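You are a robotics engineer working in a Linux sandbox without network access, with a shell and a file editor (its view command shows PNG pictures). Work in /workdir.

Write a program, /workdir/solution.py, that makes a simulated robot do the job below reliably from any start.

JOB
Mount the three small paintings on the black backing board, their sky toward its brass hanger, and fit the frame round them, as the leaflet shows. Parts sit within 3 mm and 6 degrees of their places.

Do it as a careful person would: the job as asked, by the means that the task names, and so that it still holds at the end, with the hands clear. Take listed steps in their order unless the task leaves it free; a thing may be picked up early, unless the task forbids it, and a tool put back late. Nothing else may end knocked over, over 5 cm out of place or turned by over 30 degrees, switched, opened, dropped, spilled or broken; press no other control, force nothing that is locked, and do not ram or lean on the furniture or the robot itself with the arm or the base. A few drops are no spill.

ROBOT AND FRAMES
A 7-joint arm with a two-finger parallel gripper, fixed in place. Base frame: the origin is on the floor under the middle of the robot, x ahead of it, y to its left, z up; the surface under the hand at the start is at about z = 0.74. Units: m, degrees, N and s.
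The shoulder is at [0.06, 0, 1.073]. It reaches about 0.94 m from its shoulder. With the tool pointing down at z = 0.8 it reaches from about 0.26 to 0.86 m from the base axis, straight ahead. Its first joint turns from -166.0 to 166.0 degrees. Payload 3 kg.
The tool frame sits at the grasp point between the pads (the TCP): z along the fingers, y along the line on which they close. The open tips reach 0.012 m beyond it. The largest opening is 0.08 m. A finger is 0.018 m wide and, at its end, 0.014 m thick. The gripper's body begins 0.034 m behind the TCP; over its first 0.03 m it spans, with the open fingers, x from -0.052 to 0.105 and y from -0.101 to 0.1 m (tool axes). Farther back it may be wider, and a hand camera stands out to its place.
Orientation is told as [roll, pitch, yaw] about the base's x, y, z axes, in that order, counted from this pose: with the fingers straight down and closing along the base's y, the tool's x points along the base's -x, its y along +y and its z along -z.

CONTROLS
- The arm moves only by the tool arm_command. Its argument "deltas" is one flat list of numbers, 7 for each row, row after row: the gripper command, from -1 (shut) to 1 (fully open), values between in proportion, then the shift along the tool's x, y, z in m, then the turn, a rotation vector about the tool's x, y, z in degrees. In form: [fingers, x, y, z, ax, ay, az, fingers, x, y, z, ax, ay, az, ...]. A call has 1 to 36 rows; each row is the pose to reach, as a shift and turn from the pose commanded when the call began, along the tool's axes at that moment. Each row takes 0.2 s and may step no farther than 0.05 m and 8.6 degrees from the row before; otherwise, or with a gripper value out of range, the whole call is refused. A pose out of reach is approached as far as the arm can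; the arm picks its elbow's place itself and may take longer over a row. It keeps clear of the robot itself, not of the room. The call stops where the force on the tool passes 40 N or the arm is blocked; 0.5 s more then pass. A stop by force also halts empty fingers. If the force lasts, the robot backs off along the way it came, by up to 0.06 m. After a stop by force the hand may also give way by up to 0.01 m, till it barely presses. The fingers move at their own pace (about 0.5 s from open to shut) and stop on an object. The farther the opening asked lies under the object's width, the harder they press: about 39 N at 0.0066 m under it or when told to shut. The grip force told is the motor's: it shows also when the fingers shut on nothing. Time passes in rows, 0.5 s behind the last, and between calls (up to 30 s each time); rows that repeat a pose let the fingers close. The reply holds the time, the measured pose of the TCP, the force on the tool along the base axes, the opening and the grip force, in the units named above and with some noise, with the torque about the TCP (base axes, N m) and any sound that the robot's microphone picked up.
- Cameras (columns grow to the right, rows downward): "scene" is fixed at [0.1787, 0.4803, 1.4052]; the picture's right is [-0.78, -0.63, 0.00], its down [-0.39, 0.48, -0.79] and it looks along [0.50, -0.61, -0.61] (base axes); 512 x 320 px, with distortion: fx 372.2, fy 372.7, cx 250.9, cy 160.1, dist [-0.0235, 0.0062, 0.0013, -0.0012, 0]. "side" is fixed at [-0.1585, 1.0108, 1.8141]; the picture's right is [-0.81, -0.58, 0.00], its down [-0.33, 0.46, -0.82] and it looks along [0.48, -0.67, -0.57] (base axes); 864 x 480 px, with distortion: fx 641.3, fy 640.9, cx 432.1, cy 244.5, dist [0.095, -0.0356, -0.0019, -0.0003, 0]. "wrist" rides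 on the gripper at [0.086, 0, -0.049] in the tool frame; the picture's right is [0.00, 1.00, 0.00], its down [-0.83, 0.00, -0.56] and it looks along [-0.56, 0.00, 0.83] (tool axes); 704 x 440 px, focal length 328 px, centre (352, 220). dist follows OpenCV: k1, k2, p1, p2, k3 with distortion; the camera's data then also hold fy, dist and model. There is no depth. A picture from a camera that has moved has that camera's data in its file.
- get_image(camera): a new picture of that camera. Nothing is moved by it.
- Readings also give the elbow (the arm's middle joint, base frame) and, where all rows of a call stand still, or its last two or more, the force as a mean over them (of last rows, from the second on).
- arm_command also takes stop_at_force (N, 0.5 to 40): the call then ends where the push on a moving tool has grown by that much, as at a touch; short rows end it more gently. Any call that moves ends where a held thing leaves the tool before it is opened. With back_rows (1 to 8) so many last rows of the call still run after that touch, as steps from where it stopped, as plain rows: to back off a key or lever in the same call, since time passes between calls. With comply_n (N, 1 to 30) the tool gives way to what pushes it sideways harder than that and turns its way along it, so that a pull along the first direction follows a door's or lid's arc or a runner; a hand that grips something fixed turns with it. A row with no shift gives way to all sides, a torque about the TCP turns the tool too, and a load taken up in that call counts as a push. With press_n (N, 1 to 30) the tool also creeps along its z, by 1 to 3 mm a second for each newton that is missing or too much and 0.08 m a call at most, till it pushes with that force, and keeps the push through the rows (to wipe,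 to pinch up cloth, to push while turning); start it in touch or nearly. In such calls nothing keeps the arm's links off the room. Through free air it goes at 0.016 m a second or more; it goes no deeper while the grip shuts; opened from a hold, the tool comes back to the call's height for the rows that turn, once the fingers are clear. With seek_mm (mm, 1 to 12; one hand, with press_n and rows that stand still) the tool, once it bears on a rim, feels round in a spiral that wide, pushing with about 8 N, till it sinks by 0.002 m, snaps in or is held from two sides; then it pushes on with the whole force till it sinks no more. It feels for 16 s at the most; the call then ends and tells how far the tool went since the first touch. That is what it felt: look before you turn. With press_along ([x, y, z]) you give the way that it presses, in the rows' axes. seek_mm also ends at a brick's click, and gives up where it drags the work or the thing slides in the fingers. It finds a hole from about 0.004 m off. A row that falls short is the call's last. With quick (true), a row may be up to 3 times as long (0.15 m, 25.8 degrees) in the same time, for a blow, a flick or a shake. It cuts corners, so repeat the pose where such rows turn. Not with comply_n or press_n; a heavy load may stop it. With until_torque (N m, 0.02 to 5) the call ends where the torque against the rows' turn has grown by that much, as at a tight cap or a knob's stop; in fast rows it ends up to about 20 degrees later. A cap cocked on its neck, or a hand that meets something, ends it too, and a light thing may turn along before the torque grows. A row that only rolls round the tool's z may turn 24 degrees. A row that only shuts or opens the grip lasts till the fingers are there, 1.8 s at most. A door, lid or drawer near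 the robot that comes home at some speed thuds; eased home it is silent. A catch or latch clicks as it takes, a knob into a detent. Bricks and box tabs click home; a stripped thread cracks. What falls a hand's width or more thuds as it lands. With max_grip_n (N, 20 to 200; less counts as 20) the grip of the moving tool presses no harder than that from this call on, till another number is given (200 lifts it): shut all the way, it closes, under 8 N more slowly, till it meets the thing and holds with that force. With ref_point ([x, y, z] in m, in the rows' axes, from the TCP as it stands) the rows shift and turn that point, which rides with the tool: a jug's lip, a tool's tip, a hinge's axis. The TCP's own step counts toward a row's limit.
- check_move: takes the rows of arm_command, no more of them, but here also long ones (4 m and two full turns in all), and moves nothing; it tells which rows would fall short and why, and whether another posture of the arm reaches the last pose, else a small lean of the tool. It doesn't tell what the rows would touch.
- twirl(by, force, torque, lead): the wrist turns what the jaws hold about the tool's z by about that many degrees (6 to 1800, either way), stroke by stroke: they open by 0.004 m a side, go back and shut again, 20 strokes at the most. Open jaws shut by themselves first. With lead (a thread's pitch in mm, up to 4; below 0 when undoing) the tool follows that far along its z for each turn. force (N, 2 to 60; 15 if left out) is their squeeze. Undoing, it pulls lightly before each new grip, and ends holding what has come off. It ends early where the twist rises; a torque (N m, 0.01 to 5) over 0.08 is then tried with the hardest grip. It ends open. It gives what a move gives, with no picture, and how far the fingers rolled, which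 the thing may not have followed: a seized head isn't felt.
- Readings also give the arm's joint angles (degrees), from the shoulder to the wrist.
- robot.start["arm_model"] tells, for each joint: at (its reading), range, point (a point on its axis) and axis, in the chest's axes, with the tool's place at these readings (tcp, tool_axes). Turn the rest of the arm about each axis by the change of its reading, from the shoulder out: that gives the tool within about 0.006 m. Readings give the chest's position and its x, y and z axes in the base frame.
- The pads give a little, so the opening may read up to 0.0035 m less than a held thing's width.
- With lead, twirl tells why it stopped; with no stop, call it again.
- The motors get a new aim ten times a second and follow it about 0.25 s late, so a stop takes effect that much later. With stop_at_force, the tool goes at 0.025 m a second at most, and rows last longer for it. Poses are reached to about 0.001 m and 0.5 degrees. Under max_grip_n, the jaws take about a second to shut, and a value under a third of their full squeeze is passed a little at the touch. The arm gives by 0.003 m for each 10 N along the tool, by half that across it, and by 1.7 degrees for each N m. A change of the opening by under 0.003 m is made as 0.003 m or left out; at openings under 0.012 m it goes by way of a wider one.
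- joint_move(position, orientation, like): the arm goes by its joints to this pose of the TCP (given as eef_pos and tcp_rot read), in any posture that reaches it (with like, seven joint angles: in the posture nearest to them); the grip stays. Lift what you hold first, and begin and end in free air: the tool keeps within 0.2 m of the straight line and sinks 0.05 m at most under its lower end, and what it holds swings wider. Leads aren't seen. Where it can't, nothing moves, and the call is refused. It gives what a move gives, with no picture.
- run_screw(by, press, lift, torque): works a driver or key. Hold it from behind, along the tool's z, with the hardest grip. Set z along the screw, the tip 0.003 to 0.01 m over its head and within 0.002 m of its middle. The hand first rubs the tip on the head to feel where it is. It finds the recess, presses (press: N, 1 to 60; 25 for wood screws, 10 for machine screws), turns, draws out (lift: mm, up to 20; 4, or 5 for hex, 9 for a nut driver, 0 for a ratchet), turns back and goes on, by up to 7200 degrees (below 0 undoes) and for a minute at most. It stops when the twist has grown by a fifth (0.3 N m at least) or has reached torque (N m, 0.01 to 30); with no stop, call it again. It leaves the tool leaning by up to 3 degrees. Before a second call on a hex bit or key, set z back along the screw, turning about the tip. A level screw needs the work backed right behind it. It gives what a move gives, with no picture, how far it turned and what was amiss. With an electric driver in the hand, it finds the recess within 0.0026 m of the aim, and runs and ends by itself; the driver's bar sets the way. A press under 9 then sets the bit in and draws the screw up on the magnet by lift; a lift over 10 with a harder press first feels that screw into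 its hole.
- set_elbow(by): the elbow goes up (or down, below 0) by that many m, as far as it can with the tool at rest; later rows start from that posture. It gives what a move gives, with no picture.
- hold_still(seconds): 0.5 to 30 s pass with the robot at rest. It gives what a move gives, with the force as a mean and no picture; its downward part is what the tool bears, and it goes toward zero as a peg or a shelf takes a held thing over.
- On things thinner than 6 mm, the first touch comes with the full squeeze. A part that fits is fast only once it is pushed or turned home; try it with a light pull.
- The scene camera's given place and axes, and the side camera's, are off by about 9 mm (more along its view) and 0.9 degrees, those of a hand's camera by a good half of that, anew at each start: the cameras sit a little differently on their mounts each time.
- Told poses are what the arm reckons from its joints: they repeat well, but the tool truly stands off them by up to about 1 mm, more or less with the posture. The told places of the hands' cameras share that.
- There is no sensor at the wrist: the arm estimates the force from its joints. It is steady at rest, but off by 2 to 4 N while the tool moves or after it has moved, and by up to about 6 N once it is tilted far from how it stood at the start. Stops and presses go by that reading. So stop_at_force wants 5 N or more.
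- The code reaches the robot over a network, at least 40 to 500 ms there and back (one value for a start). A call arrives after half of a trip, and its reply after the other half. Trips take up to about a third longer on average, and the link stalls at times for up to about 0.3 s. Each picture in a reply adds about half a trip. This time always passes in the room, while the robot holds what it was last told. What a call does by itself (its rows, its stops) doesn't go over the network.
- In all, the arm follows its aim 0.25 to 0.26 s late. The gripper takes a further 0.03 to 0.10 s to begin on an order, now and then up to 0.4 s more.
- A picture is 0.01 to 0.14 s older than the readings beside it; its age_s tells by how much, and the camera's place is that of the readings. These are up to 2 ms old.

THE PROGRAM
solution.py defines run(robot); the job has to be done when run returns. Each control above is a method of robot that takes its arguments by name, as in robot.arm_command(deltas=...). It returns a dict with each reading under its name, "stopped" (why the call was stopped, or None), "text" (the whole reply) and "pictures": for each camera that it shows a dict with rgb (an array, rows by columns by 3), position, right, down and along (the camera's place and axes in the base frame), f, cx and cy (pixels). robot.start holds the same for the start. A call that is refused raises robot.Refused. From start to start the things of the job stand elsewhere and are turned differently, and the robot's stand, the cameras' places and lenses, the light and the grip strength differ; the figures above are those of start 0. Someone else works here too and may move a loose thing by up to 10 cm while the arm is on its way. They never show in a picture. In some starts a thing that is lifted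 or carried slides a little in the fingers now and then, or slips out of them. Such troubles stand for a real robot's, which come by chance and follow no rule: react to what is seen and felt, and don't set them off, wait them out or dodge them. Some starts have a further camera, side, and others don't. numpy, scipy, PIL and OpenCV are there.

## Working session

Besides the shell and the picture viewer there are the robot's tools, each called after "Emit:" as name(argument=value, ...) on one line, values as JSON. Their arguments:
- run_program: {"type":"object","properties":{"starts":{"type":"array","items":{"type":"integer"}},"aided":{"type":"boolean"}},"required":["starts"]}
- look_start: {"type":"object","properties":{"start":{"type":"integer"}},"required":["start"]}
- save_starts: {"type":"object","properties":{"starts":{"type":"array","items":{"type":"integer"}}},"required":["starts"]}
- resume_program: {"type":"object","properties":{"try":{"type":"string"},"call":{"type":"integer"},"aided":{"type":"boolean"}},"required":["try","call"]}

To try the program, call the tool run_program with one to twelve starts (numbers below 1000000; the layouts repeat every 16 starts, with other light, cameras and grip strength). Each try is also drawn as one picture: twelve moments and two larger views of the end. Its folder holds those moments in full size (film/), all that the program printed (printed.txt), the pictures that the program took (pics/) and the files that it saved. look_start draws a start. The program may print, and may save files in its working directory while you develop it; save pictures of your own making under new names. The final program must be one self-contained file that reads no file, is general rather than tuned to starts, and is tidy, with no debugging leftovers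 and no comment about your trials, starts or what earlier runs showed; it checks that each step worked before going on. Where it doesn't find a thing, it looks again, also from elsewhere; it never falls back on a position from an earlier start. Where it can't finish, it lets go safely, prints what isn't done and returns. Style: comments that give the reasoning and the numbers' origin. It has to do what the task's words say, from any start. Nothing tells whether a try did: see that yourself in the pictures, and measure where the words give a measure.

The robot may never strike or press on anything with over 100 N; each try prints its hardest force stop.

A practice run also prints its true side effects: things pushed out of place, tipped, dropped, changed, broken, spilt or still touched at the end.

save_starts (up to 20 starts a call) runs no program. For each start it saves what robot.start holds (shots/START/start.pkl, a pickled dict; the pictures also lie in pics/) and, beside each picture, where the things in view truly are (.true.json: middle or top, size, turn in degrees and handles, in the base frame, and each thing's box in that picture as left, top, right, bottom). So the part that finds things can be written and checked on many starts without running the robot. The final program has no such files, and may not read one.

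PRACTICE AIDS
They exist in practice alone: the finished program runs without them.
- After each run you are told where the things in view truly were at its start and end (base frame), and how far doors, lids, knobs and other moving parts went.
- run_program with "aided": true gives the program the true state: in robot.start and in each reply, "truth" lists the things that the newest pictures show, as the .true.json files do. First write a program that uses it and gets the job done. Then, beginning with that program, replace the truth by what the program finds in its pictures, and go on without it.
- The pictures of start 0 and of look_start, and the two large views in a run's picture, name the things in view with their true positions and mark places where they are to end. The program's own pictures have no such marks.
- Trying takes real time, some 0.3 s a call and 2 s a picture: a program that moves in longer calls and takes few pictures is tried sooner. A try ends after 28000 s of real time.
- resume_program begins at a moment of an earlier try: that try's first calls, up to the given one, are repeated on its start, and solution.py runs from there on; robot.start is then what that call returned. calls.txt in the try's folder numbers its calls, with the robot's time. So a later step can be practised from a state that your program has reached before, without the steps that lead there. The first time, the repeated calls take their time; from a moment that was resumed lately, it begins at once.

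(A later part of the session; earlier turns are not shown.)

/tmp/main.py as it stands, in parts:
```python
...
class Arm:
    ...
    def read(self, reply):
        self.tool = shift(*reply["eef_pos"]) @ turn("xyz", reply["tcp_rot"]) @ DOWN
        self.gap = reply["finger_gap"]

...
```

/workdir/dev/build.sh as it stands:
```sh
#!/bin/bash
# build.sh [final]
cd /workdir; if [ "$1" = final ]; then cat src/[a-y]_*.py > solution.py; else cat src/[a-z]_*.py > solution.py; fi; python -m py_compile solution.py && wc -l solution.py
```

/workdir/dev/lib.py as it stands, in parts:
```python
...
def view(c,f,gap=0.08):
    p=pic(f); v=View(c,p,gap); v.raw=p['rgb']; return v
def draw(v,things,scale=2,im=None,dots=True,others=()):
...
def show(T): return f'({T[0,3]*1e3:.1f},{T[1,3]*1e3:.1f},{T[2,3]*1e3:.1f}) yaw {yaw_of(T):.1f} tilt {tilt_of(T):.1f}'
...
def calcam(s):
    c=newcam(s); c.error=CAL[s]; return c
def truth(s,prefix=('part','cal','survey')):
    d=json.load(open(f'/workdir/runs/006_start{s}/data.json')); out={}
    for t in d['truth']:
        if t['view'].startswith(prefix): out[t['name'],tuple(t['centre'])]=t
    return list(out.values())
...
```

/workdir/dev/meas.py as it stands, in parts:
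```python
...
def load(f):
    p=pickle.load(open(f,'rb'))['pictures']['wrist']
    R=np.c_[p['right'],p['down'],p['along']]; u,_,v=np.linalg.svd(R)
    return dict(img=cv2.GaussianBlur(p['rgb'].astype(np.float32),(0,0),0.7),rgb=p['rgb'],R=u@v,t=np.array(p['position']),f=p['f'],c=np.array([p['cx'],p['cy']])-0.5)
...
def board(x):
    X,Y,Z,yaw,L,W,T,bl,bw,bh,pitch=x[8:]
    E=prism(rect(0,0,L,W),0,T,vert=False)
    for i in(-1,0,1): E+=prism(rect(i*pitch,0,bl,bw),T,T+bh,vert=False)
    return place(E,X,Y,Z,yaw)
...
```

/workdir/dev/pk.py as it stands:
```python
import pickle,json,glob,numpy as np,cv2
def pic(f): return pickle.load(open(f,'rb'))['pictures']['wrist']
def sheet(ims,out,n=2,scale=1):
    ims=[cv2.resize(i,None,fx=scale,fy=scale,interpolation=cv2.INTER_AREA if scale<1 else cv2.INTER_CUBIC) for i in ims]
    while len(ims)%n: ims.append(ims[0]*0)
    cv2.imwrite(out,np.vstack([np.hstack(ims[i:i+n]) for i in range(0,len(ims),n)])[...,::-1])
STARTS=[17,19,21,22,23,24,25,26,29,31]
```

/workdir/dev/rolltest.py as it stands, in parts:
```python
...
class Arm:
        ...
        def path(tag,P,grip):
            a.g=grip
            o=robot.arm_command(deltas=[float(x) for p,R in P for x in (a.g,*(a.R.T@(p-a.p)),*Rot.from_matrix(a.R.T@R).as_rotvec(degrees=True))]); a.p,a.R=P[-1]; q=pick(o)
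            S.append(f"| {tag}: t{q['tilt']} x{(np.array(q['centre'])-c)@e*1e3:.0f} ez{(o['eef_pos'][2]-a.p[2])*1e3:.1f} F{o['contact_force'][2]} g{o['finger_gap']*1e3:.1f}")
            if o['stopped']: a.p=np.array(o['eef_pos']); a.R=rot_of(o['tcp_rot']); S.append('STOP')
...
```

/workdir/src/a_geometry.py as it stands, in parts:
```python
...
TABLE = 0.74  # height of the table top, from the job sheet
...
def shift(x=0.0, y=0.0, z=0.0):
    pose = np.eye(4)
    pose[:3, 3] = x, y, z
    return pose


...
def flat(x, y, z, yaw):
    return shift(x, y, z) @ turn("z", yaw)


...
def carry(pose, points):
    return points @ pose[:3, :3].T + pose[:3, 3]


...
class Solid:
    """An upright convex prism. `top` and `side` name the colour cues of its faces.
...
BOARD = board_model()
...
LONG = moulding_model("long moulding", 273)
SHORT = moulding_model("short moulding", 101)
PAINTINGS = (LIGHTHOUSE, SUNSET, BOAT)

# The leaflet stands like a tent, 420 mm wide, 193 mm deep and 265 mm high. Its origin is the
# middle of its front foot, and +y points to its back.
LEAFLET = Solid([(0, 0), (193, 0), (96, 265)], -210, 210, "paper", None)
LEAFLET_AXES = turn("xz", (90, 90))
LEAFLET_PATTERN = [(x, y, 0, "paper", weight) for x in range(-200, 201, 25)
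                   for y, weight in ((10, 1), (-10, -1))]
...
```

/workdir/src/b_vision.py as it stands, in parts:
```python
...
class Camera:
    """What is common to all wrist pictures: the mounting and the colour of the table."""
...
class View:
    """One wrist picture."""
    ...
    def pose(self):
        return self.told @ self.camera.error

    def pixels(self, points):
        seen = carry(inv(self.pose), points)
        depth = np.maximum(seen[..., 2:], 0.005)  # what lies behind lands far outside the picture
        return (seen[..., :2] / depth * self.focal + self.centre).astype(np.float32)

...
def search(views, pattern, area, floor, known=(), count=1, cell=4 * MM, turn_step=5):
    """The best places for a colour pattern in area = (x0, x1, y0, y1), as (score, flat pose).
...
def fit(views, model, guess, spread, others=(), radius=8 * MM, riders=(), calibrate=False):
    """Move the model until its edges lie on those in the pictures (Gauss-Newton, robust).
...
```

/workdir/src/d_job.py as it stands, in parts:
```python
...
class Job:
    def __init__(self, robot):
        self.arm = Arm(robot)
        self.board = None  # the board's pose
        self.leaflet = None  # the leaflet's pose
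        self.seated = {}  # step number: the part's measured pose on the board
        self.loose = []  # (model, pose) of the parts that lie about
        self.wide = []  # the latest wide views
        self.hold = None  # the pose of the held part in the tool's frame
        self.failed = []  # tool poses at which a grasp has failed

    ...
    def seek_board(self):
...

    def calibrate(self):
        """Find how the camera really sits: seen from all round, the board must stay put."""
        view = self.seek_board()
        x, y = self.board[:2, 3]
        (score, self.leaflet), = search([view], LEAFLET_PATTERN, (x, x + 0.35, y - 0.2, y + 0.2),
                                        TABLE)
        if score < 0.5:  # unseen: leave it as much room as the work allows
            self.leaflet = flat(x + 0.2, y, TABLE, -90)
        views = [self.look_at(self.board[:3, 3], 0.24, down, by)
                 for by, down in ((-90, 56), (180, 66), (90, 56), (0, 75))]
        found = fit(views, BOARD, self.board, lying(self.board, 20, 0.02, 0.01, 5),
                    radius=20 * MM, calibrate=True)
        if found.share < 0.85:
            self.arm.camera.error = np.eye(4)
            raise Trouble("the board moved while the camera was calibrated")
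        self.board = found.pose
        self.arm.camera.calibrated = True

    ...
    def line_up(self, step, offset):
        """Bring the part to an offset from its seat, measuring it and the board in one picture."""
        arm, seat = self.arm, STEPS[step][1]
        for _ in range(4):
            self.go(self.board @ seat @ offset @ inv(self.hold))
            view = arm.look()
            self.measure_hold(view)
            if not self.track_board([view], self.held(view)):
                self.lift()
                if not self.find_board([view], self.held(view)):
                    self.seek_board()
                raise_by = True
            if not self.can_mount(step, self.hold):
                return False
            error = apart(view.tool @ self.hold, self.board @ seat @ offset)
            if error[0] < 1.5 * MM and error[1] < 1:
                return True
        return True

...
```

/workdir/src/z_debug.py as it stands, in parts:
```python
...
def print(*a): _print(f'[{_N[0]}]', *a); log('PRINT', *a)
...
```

```bash
cd /workdir; cat > /tmp/t.py <<'E'
import sys; sys.path.insert(0,'/workdir/dev')
from lib import *
ims=[]
for s,n in ((26,'survey1'),(26,'first'),(26,'cal90'),(17,'cal-90')):
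    c=calcam(s); v=view(c,f'runs/006_start{s}/{n}.pkl'); L=[t for t in truth(s,('',)) if 'leaflet' in t['name']][0]; print(L)
    T=flat(*L['centre'][:2],TABLE,L['yaw'])@shift(y=-.0965)@LEAFLET_AXES; im=v.raw.copy(); C=carry(T,LEAFLET.corners)
    for i,j in ((0,3),(0,2),(3,5),(2,5),(0,1),(3,4),(1,2),(4,5)):
        for q in v.pixels(np.linspace(C[i],C[j],30)): cv2.circle(im,tuple(int(x) for x in q),1,(255,0,255),-1)
    ims.append(im)
a=pickle.load(open('shots/10/start.pkl','rb'))['pictures']; ims+=[cv2.resize(a[k]['rgb'],(704,440)) for k in a if k!='wrist']
sheet(ims,'/tmp/a.png',3,.9)
E
python /tmp/t.py
```

```text
{'name': 'triptych leaflet', 'centre': [0.9, 0.276, 0.873], 'size': [0.42, 0.193, 0.265], 'yaw': -93.0, 'tilt': 0, 'foot_top_z': [0.74, 1.005], 'view': 'part6'}
{'name': 'triptych leaflet', 'centre': [0.9, 0.276, 0.873], 'size': [0.42, 0.193, 0.265], 'yaw': -93.0, 'tilt': 0, 'foot_top_z': [0.74, 1.005], 'view': 'part6'}
{'name': 'triptych leaflet', 'centre': [0.9, 0.276, 0.873], 'size': [0.42, 0.193, 0.265], 'yaw': -93.0, 'tilt': 0, 'foot_top_z': [0.74, 1.005], 'view': 'part6'}
{'name': 'triptych leaflet', 'centre': [0.9, -0.141, 0.873], 'size': [0.42, 0.193, 0.265], 'yaw': -93.0, 'tilt': 0, 'foot_top_z': [0.74, 1.005], 'view': 'part5'}
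```

View /tmp/a.png

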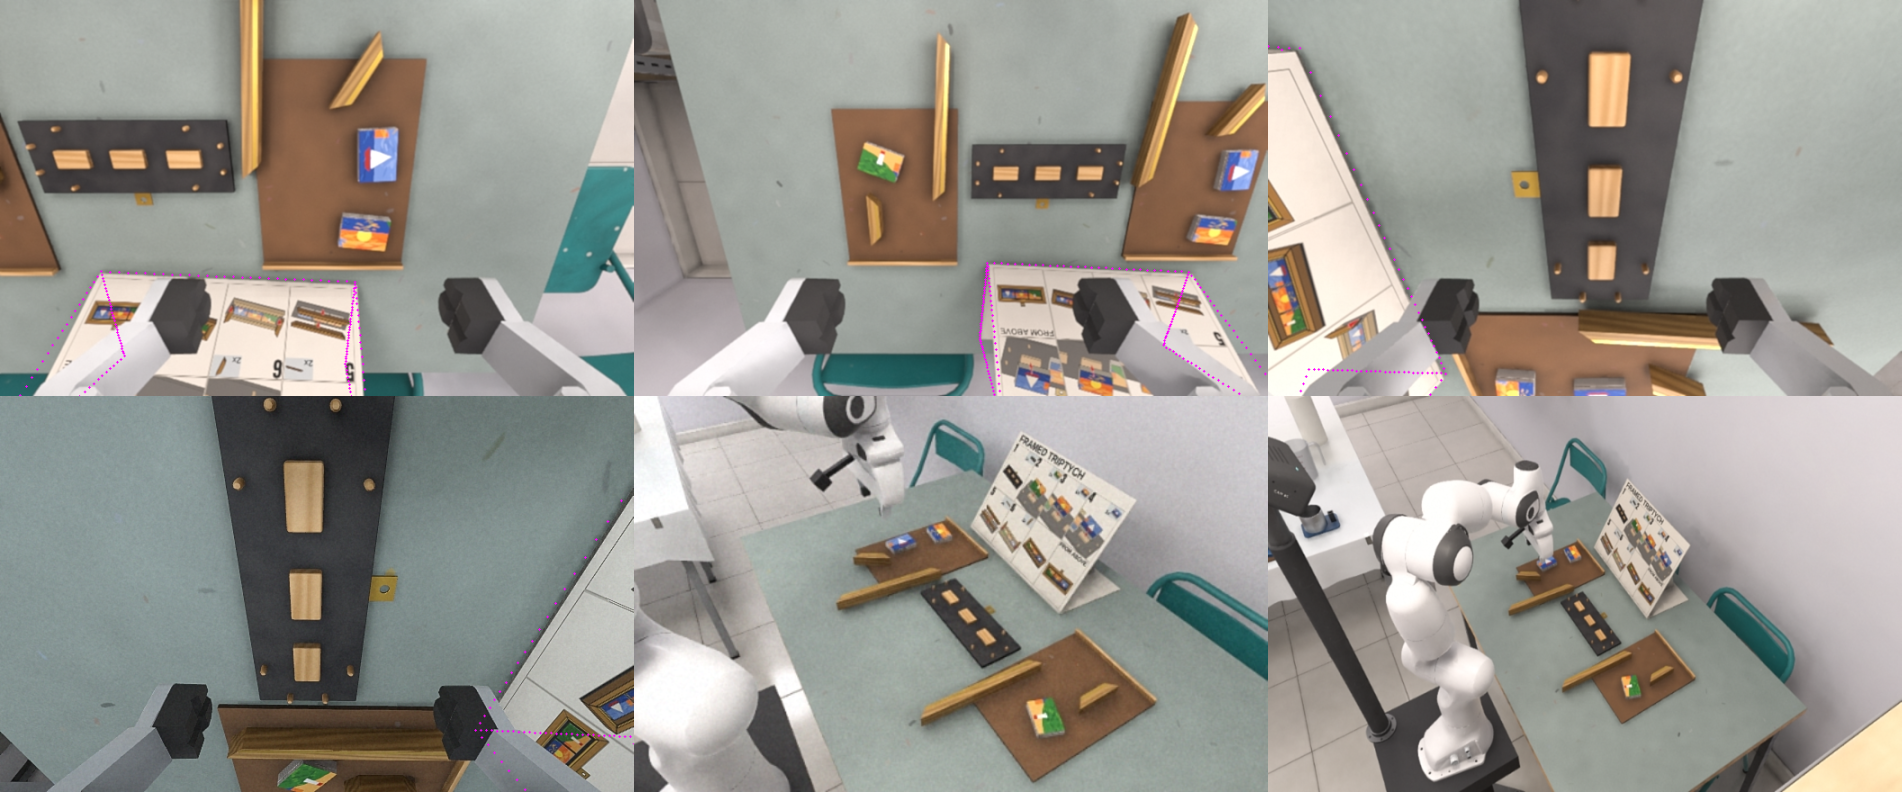

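```bash
cd /workdir; python - <<'E'
s=open('src/a_geometry.py').read()
s=s.replace('''# The leaflet stands like a tent, 420 mm wide, 193 mm deep and 265 mm high. Its origin is the
# middle of its front foot, and +y points to its back.
LEAFLET = Solid([(0, 0), (193, 0), (96, 265)], -210, 210, "paper", None)''','''# The leaflet is an A3 sheet that leans back on a foot, 265 mm high; 20 mm are added at either
# side. Its origin is the middle of its lower edge, and +y points to its back.
LEAFLET = Solid([(0, 0), (193, 0), (125, 265)], -230, 230, "paper", None)''')
open('src/a_geometry.py','w').write(s)
s=open('src/d_job.py').read()
s=s.replace('''        view = self.seek_board()
        x, y = self.board[:2, 3]
        (score, self.leaflet), = search([view], LEAFLET_PATTERN, (x, x + 0.35, y - 0.2, y + 0.2),
                                        TABLE)
        if score < 0.5:  # unseen: leave it as much room as the work allows
            self.leaflet = flat(x + 0.2, y, TABLE, -90)
''','''        self.find_leaflet([self.seek_board()])
''')
s=s.replace('''    def calibrate(self):''','''    def find_leaflet(self, views):
        x, y = self.board[:2, 3]
        (score, pose), = search(views, LEAFLET_PATTERN, (x, x + 0.35, y - 0.25, y + 0.25), TABLE,
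                                turn_step=2)
        if score > 0.5:
            self.leaflet = pose

    def calibrate(self):''')
s=s.replace('''        self.loose = []
        for model in (*PAINTINGS''','''        self.find_leaflet(self.wide)
        self.loose = []
        for model in (*PAINTINGS''')
s=s.replace("                raise_by = True\n","")
open('src/d_job.py','w').write(s)
E
dev/build.sh
```

```text
1177 solution.py
```

Emit:
run_program(starts=[32])

```text
start 32: the program ran to its end; ended at 606 s after 356 calls; force stops 0; side effects: none; picture: runs/014_start32/film.png
truly, at the start (base frame, m): backing board middle [0.61, -0.13, 0.749], turned -90.0 degrees; lighthouse painting middle [0.544, -0.489, 0.754], turned -50.0 degrees; sunset painting middle [0.725, 0.195, 0.754], turned -96.0 degrees; sailing boat painting middle [0.612, 0.172, 0.754], turned 142.0 degrees; long frame moulding middle [0.635, 0.085, 0.759], turned 0.0 degrees; long frame moulding middle [0.635, -0.345, 0.759], turned 0.0 degrees; short frame moulding middle [0.69, -0.455, 0.759], turned 0.0 degrees; short frame moulding middle [0.517, 0.168, 0.759], turned 121.0 degrees; painting parts board middle [0.64, 0.15, 0.749], turned -90.0 degrees
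truly, at the end (base frame, m): backing board middle [0.611, -0.131, 0.749], turned -90.0 degrees; lighthouse painting middle [0.6, -0.056, 0.757], turned -90.0 degrees; sunset painting middle [0.601, -0.132, 0.757], turned -89.0 degrees; sailing boat painting middle [0.601, -0.207, 0.757], turned -90.0 degrees; long frame moulding middle [0.635, 0.085, 0.759], turned 0.0 degrees; long frame moulding middle [0.635, -0.345, 0.759], turned 0.0 degrees; short frame moulding middle [0.69, -0.455, 0.759], turned 0.0 degrees; short frame moulding middle [0.517, 0.168, 0.759], turned 121.0 degrees; painting parts board middle [0.64, 0.15, 0.749], turned -90.0 degrees
[49] Setback: the sunset painting is not where it was.
[63] Setback: the sunset painting is not where it was.
[80] Setback: the sunset painting has been moved.
[125] Setback: no loose lighthouse painting was found.
[164] Setback: the sunset painting does not sit in its place.
[184] Setback: the sailing boat painting is out of reach.
[201] Setback: the sailing boat painting has been moved.
[218] Setback: the sailing boat painting has been moved.
[237] Setback: the sailing boat painting has been moved.
[298] Setback: the long moulding lies on its side.
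[312] Setback: the long moulding lies on its side.
[326] Setback: the long moulding lies on its side.
[340] Setback: the long moulding is not where it was.
[354] Setback: the long moulding lies on its side.
[356] Not done: the long moulding is not in its place.
[356] Not done: the long moulding is not in its place.
[356] Not done: the short moulding is not in its place.
[356] Not done: the short moulding is not in its place.
[356] time 606 cpu 54
```

```bash
cd /workdir; cat > dev/rp.py <<'E'
"""replay helpers: rp.py RUN fitno... -> /tmp/a.png"""
from lib import *
BY={m.name:m for m in (BOARD,*PAINTINGS,LONG,SHORT)}
def rundir(r): return glob.glob(f'/workdir/runs/{r}*')[0]
def lv(r,n):
    d=pickle.load(open(f'{rundir(r)}/v{n:03d}.pkl','rb')); c=Camera.__new__(Camera); c.error=d['error']; c.table=d['table']; c.told_mount=d['mount']; c.calibrated=True
    v=View(c,d['picture'],d['gap']); v.raw=d['picture']['rgb']; v.n=n; return v
def fits(r): return pickle.load(open(f'{rundir(r)}/fits.pkl','rb'))
def th(l): return [(BY[n],p) for n,p in l]
def refit(r,k):
    F=fits(r)[k]; V=[lv(r,n) for n in F['views']]
    return V,F,fit(V,BY[F['model']],F['guess'],F['spread'],th(F['others']),F['radius'],th(F['riders']))
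def ovl(r,k,scale=1):
    V,F,f=refit(r,k); print(k,F['model'],F['views'],round(F['share'],2),'now',round(f.share,2),show(f.pose))
    return [draw(v,[(BY[F['model']],f.pose)]+[(m,f.pose@p) for m,p in th(F['riders'])],scale,others=th(F['others'])) for v in V]
if __name__=='__main__':
    ims=[]
    for a in sys.argv[2:]:
        ims+=[lv(sys.argv[1],int(a[1:])).raw] if a[0]=='v' else ovl(sys.argv[1],int(a))
    sheet(ims,'/tmp/a.png',3 if len(ims)>4 else 2,.9 if len(ims)>4 else 1.2)
E
grep -v '  arm' runs/014_start32/log.txt | cut -c1-190 | head -120
```

```text
[1 t1] > calibrate
[1 t1] > seek_board
[3 t3]     fit#0 backin [3] 0.95 (594.4,-130.3,740.0) y-89.2 t0.0 d [ 0.3  4.4 -0. ] [-0.   0.   0.8]
[12 t31]     fit#1 backin [5, 8, 10, 12] 0.95 (599.3,-130.9,740.0) y-88.6 t0.0 d [ 0.7  4.9 -0. ] [ 0.  -0.   0.6]
[12 t31] < calibrate cam [-3.2  3.  -6.5] [-0.4  0.7 -0.6] board (599.3,-130.9,740.0) y-88.6 t0.0 leaflet (798.4,-128.3,740.0) y-90.0 t0.0
[12 t31] > do_step 0
[12 t31] > survey lighthouse painting
[16 t39]     fit#3 lighth [14, 16] 0.91 (547.1,-488.6,748.8) y-48.8 t1.8 d [-1.   0.2  2. ] [-0.3  0.9 -0.1]
[16 t39]     fit#5 sunset [14, 16] 0.83 (723.1,198.5,747.7) y-93.0 t3.4 d [-0.1 -0.3  0.5] [-0.3  1.7  0.6]
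[16 t39]     fit#7 sunset [14, 16] 0.26 (688.7,-470.7,745.0) y1.6 t2.4 d [-0.5 -0.5 -0.8] [-0.3  1.5 -0. ]
[16 t39]     fit#9 sunset [14, 16] 0.30 (554.3,98.4,746.0) y-178.7 t0.1 d [ 0. -0. -0.] [-0.1 -0.   0. ]
[16 t39]     fit#11 sunset [14, 16] 0.32 (530.7,176.6,743.6) y123.1 t0.7 d [-0.9 -0.6 -2.6] [-0.5  0.8 -0.3]
[16 t39]     fit#13 sailin [14, 16] 0.93 (608.8,171.9,752.2) y143.5 t1.4 d [0.5 1.4 3.6] [ 1.1 -0.1  0.1]
[16 t39]     fit#22 long m [14, 16] 0.77 (635.8,89.0,747.5) y1.4 t5.6 d [-0.1  1.9  0.6] [ 4.1  0.4 -0.1]
[16 t39]     fit#31 long m [14, 16] 0.78 (647.2,-343.5,745.8) y1.5 t0.4 d [ 0. -0. -0.] [-0.1 -0.   0. ]
[16 t39]     fit#40 short  [14, 16] 0.98 (515.3,166.3,750.1) y123.1 t1.9 d [0.2 1.  2.7] [ 1.2 -1.   0.3]
[16 t39]     fit#49 short  [14, 16] 0.83 (695.1,-454.3,743.7) y1.8 t2.9 d [ 1.5 -1.2 -2.4] [-1.1 -0.9  0.1]
[16 t39]     fit#58 short  [14, 16] 0.40 (873.4,-278.7,773.9) y108.9 t177.8 d [ 0.1 -0.9 -0.7] [ 1.7 -0.6  1.2]
[16 t39] < survey lighth(547.1,-488.6,748.8) y-48.8 t1.8; sunset(723.1,198.5,747.7) y-93.0 t3.4; sailin(608.8,171.9,752.2) y143.5 t1.4; long m(647.2,-343.5,745.8) y1.5 t0.4; long m(635.8,89.
[17 t43] > examine lighthouse painting
[21 t51]     fit#60 lighth [19, 21] 0.77 (543.5,-489.7,745.2) y-48.4 t0.7 d [ 0. -0. -0.] [-0. -0. -0.]
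[21 t51] > take 0
[21 t51] > choose_grasp 0
[22 t51] < choose_grasp cost 0.5 [ 8.   0.  15.5] [0. 0. 0.] gap 0.062
[24 t54]     fit#61 lighth [24] 0.98 (543.1,-490.4,745.8) y-48.3 t0.3 d [ 0.3 -0.7  0.6] [0.2 0.4 0.1]
[24 t54]     fit#62 lighth [19, 21, 24] 0.68 (543.1,-490.2,745.9) y-48.2 t0.2 d [ 0.1 -0.6  0.7] [0.1 0.6 0.2]
[30 t62] > measure_hold
[30 t62]     fit#63 lighth [30] 0.92 (542.5,-489.7,789.5) y-47.6 t0.2 d [-0.7 -1.  -0. ] [-0.1 -0.3  0.5]
[30 t62] < measure_hold [ 8.8  0.9 15.5] [ 0.1  0.3 -0.5]
[30 t62] > mount 0
[32 t68] > measure_hold
[32 t68]     fit#64 lighth [32] 0.96 (598.5,-54.5,789.6) y-88.7 t0.5 d [ 0.  -0.1  0. ] [-0.1 -0.1 -0. ]
[32 t68] < measure_hold [ 8.8  0.9 15.4] [ 0.2  0.4 -0.5]
[32 t68]     fit#65 backin [32] 0.75 (599.9,-130.9,740.0) y-88.6 t0.0 d [-0.   0.6  0. ] [ 0. -0.  0.]
[34 t69] > measure_hold
[34 t69]     fit#66 lighth [34] 1.00 (598.8,-55.2,761.9) y-88.8 t0.2 d [-0.  0.  0.] [-0.   0.1 -0. ]
[34 t69] < measure_hold [ 8.8  0.9 15.4] [ 0.2  0.4 -0.5]
[34 t69]     fit#67 backin [34] 0.84 (600.3,-131.2,740.0) y-88.6 t0.0 d [ 0.4  0.4 -0. ] [ 0. -0.  0.]
[40 t78] > inspect 0
[44 t85]     fit#68 backin [42, 44] 0.64 (598.0,-131.3,740.0) y-88.7 t0.0 d [ 0.  -2.3  0. ] [ 0.   0.  -0.1]
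[44 t85]     fit#69 lighth [42, 44] 0.63 (597.3,-55.8,748.9) y-88.3 t0.9 d [ 0.5  0.9 -0.2] [-0.1  0.9  0.5]
[44 t85] < inspect 0:[ 0.5  0.9 -0.2] [-0.1  0.9  0.5]
[44 t85] > do_step 1
[45 t86] > examine sunset painting
[49 t92]     fit#71 sunset [47, 49] 0.59 (725.0,193.8,744.2) y-94.3 t0.8 d [-0.  0. -0.] [0. 0. 0.]
[49 t92]     fit#73 sunset [47, 49] 0.38 (752.3,192.5,742.9) y85.4 t13.7 d [ 0.9 -3.  -3.1] [-7.9  0.6 -0.1]
[49 t92]     fit#75 sunset [47, 49] 0.70 (615.7,168.6,749.8) y144.9 t7.3 d [-1.  -0.8  3.8] [0.1 7.5 1.5]
[49 t92]     fit#77 sunset [47, 49] 0.23 (641.1,94.8,752.7) y-178.5 t1.8 d [ 0.  -0.1  0.3] [ 0.1 -0.4 -0. ]
[49 t92] PRINT Setback: the sunset painting is not where it was.
[50 t93] > inspect 1
[54 t99]     fit#78 backin [52, 54] 0.62 (598.1,-131.1,740.0) y-88.8 t0.0 d [-0.2  0.1  0. ] [ 0.  0. -0.]
[54 t99]     fit#79 lighth [52, 54] 0.66 (597.4,-55.9,749.6) y-88.4 t0.4 d [0.9 0.9 0.6] [0.3 0.3 0.3]
[54 t99]     fit#80 sunset [52, 54] 0.00 (598.1,-131.1,749.0) y-88.8 t0.0 d [0. 0. 0.] [-0. -0. -0.]
[54 t99] < inspect 0:[0.9 0.9 0.6] [0.3 0.3 0.3]
[54 t99] > do_step 1
[54 t99] > survey sunset painting
[58 t107]     fit#82 sunset [56, 58] 0.82 (722.8,198.6,747.5) y-93.6 t2.3 d [ 0.  -0.5  0.8] [-0.2  1.1  0.4]
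[58 t107]     fit#84 sunset [56, 58] 0.34 (690.2,-441.8,745.9) y-178.4 t0.8 d [-0.4  0.   0.2] [0.6 0.4 0.1]
[58 t107]     fit#86 sunset [56, 58] 0.30 (552.5,98.4,745.9) y-178.7 t0.0 d [ 0.2 -0.  -0. ] [-0.1  0.   0. ]
[58 t107]     fit#88 sunset [56, 58] 0.32 (530.2,176.7,744.1) y123.1 t0.5 d [-0.2 -0.4 -1.7] [-0.3  0.5 -0.2]
[58 t107]     fit#90 sailin [56, 58] 0.93 (608.3,171.9,752.4) y143.3 t1.3 d [0.5 1.5 3.8] [ 1.2 -0.1  0.1]
[58 t107]     fit#99 long m [56, 58] 0.76 (635.7,88.1,746.7) y1.4 t3.5 d [-0.2  1.1  0.4] [ 2.5  0.2 -0. ]
[58 t107]     fit#108 long m [56, 58] 0.76 (647.1,-343.8,745.2) y1.5 t0.4 d [-0. -0. -0.] [-0.1 -0.   0. ]
[58 t107]     fit#117 short  [56, 58] 0.98 (515.4,166.6,749.1) y122.9 t0.9 d [0.  0.6 2. ] [ 0.6 -0.5  0.1]
[58 t107]     fit#126 short  [56, 58] 0.90 (694.2,-453.4,746.0) y1.9 t2.3 d [ 0.8 -0.6 -0.9] [-0.7 -1.1  0.2]
[58 t107]     fit#135 short  [56, 58] 0.46 (879.5,-282.9,771.0) y107.1 t173.5 d [-0.5  1.   0.5] [ 5.1  1.4 -0.4]
[58 t107] < survey sunset(722.8,198.6,747.5) y-93.6 t2.3; sailin(608.3,171.9,752.4) y143.3 t1.3; long m(647.1,-343.8,745.2) y1.5 t0.4; long m(635.7,88.1,746.7) y1.4 t3.5; short (515.4,166.6,
[59 t111] > examine sunset painting
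[63 t116]     fit#137 sunset [61, 63] 0.59 (724.4,193.7,744.9) y-94.3 t0.2 d [-0.  0. -0.] [0. 0. 0.]
[63 t116]     fit#139 sunset [61, 63] 0.38 (752.5,192.1,743.5) y84.8 t14.8 d [ 0.5 -3.5 -3.2] [-9.7  1.5 -0.5]
[63 t116]     fit#141 sunset [61, 63] 0.67 (615.6,168.5,750.0) y144.7 t5.9 d [-0.9 -0.7  3.6] [0.1 6.  1.3]
[63 t116] PRINT Setback: the sunset painting is not where it was.
[64 t118] > inspect 1
[68 t123]     fit#142 backin [66, 68] 0.63 (598.2,-131.1,740.0) y-88.8 t0.0 d [0.1 0.1 0. ] [ 0. -0.  0.]
[68 t123]     fit#143 lighth [66, 68] 0.64 (597.4,-55.8,749.0) y-88.4 t0.6 d [ 0.6  0.8 -0. ] [-0.3  0.5  0.4]
[68 t123]     fit#144 sunset [66, 68] 0.00 (598.2,-131.1,749.0) y-88.8 t0.0 d [0. 0. 0.] [-0. -0.  0.]
[68 t123] < inspect 0:[ 0.6  0.8 -0. ] [-0.3  0.5  0.4]
[68 t123] > do_step 1
[68 t123] > survey sunset painting
[72 t131]     fit#146 sunset [70, 72] 0.83 (723.1,198.6,747.1) y-93.4 t2.9 d [-0.1 -0.2  0.3] [-0.1  1.3  0.4]
[72 t131]     fit#148 sunset [70, 72] 0.27 (683.8,-470.7,746.8) y3.1 t2.1 d [0.2 0.  0.7] [-0.4 -1.4  0.5]
[72 t131]     fit#150 sunset [70, 72] 0.30 (552.6,98.5,745.9) y-178.8 t0.0 d [-0. -0.  0.] [-0.1 -0.   0. ]
[72 t131]     fit#152 sunset [70, 72] 0.32 (529.5,177.1,746.1) y123.1 t0.4 d [-0.1 -0.1 -0.1] [-0.1 -0.2 -0.1]
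[72 t131]     fit#154 sailin [70, 72] 0.93 (608.5,171.9,752.2) y143.3 t1.4 d [0.5 1.5 3.7] [ 1.1 -0.   0.1]
[72 t131]     fit#163 long m [70, 72] 0.76 (635.8,87.8,746.9) y1.3 t2.7 d [-0.1  0.7  0.2] [ 1.5  0.2 -0. ]
[72 t131]     fit#172 long m [70, 72] 0.74 (647.1,-343.8,745.2) y1.5 t0.5 d [ 0.  -0.1 -0. ] [-0.1 -0.   0. ]
[72 t131]     fit#181 short  [70, 72] 1.00 (515.2,166.4,749.4) y123.0 t1.5 d [0.1 0.8 2.3] [ 1.  -0.7  0.2]
[72 t131]     fit#190 short  [70, 72] 0.92 (695.3,-453.7,744.9) y1.9 t2.8 d [ 1.2 -0.7 -1.6] [-0.4 -1.6  0.2]
[72 t131]     fit#199 short  [70, 72] 0.40 (873.5,-277.7,777.5) y106.7 t174.0 d [ 0.4 -0.9 -0.4] [4.  0.1 0.7]
[72 t131] < survey sunset(723.1,198.6,747.1) y-93.4 t2.9; sailin(608.5,171.9,752.2) y143.3 t1.4; long m(635.8,87.8,746.9) y1.3 t2.7; long m(647.1,-343.8,745.2) y1.5 t0.5; short (515.2,166.4,
[73 t135] > examine sunset painting
[77 t140]     fit#201 sunset [75, 77] 0.60 (725.0,193.8,744.6) y-94.3 t0.5 d [-0.  0. -0.] [0. 0. 0.]
[77 t140]     fit#203 sunset [75, 77] 0.64 (615.9,168.7,749.8) y145.0 t7.1 d [-1.3  0.  -0.2] [-0.1  6.4  1.2]
[77 t140] > take 1
[77 t140] > choose_grasp 1
[78 t140] < choose_grasp cost 1.1 [ 0.   0.  15.5] [  0.   0. 180.] gap 0.056
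[80 t144]     fit#204 sunset [80] 0.02 (724.9,194.0,744.7) y-94.3 t0.5 d [-0.1 -0.1  0.1] [-0.  -0.1 -0.1]
[80 t144] PRINT Setback: the sunset painting has been moved.
[81 t146] > inspect 1
[85 t152]     fit#205 backin [83, 85] 0.65 (598.5,-131.0,740.0) y-88.8 t0.0 d [-0.2  0.3  0. ] [ 0.  0. -0.]
[85 t152]     fit#206 lighth [83, 85] 0.74 (598.7,-56.0,750.4) y-88.7 t0.4 d [1.  1.8 1.3] [-0.4 -0.1  0.1]
[85 t152]     fit#207 sunset [83, 85] 0.00 (598.5,-131.0,749.0) y-88.8 t0.0 d [0. 0. 0.] [-0. -0.  0.]
[85 t152] < inspect 
[85 t152] > do_step 0
[85 t152] > survey lighthouse painting
[89 t160]     fit#209 sunset [87, 89] 0.82 (723.0,168.2,747.1) y-94.7 t1.7 d [-0.1 -0.2  0.3] [-0.1  0.5  0.1]
[89 t160]     fit#211 sunset [87, 89] 0.32 (688.9,-441.4,745.6) y-178.9 t0.8 d [ 0.2 -0.1 -0.1] [-0.6 -0.4 -0.1]
[89 t160]     fit#213 sunset [87, 89] 0.30 (554.1,98.5,745.9) y-178.7 t0.1 d [ 0. -0. -0.] [-0.1 -0.   0. ]
[89 t160]     fit#215 sunset [87, 89] 0.32 (530.2,176.8,744.4) y122.8 t0.4 d [-0.2 -0.4 -1.6] [-0.3  0.5 -0.3]
[89 t160]     fit#217 sailin [87, 89] 0.93 (608.3,171.7,752.9) y143.3 t2.3 d [0.3 1.7 4.2] [ 1.4  0.6 -0.1]
[89 t160]     fit#226 long m [87, 89] 0.68 (637.6,86.9,747.7) y1.5 t3.8 d [ 0.  0. -0.] [ 0.1 -0.2  0. ]
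[89 t160]     fit#235 long m [87, 89] 0.78 (647.2,-343.6,745.6) y1.5 t0.7 d [ 0.  -0.1 -0. ] [-0.2 -0.   0. ]
[89 t160]     fit#244 short  [87, 89] 0.98 (515.5,166.5,749.3) y122.9 t1.0 d [0.  0.7 2.2] [ 0.7 -0.4  0.1]
[89 t160]     fit#253 short  [87, 89] 0.88 (693.2,-452.1,747.4) y1.8 t1.4 d [0.3 0.  0.2] [ 0.  -0.8  0.1]
[89 t160]     fit#262 short  [87, 89] 0.44 (880.6,-284.6,767.1) y107.9 t176.1 d [-0.6  0.4  1.1] [ 3.  -0.  -0.1]
[93 t168]     fit#264 lighth [91, 93] 0.16 (623.6,-122.6,744.0) y-50.5 t9.2 d [-2.1 -1.5  0.2] [-4.9  2.2 -0.8]
[93 t168]     fit#266 lighth [91, 93] 0.17 (607.6,-117.5,753.3) y-47.0 t5.4 d [ 0.9  3.  -4.8] [-0.6 -6.1 -5. ]
[93 t168]     fit#268 lighth [91, 93] 0.06 (589.3,-135.1,783.8) y-25.7 t6.4 d [-2.5 -2.2  9.8] [-5.   5.1  3.5]
[97 t174]     fit#270 lighth [95, 97] 0.20 (617.4,-135.9,742.3) y-18.9 t8.5 d [ 3.9  1.4 -3.6] [-6.  -3.8  1.2]
[97 t174]     fit#272 lighth [95, 97] 0.07 (603.6,-134.9,759.5) y-32.4 t3.7 d [-0.5 -2.4  0.2] [-2.4  1.7  1.1]
```

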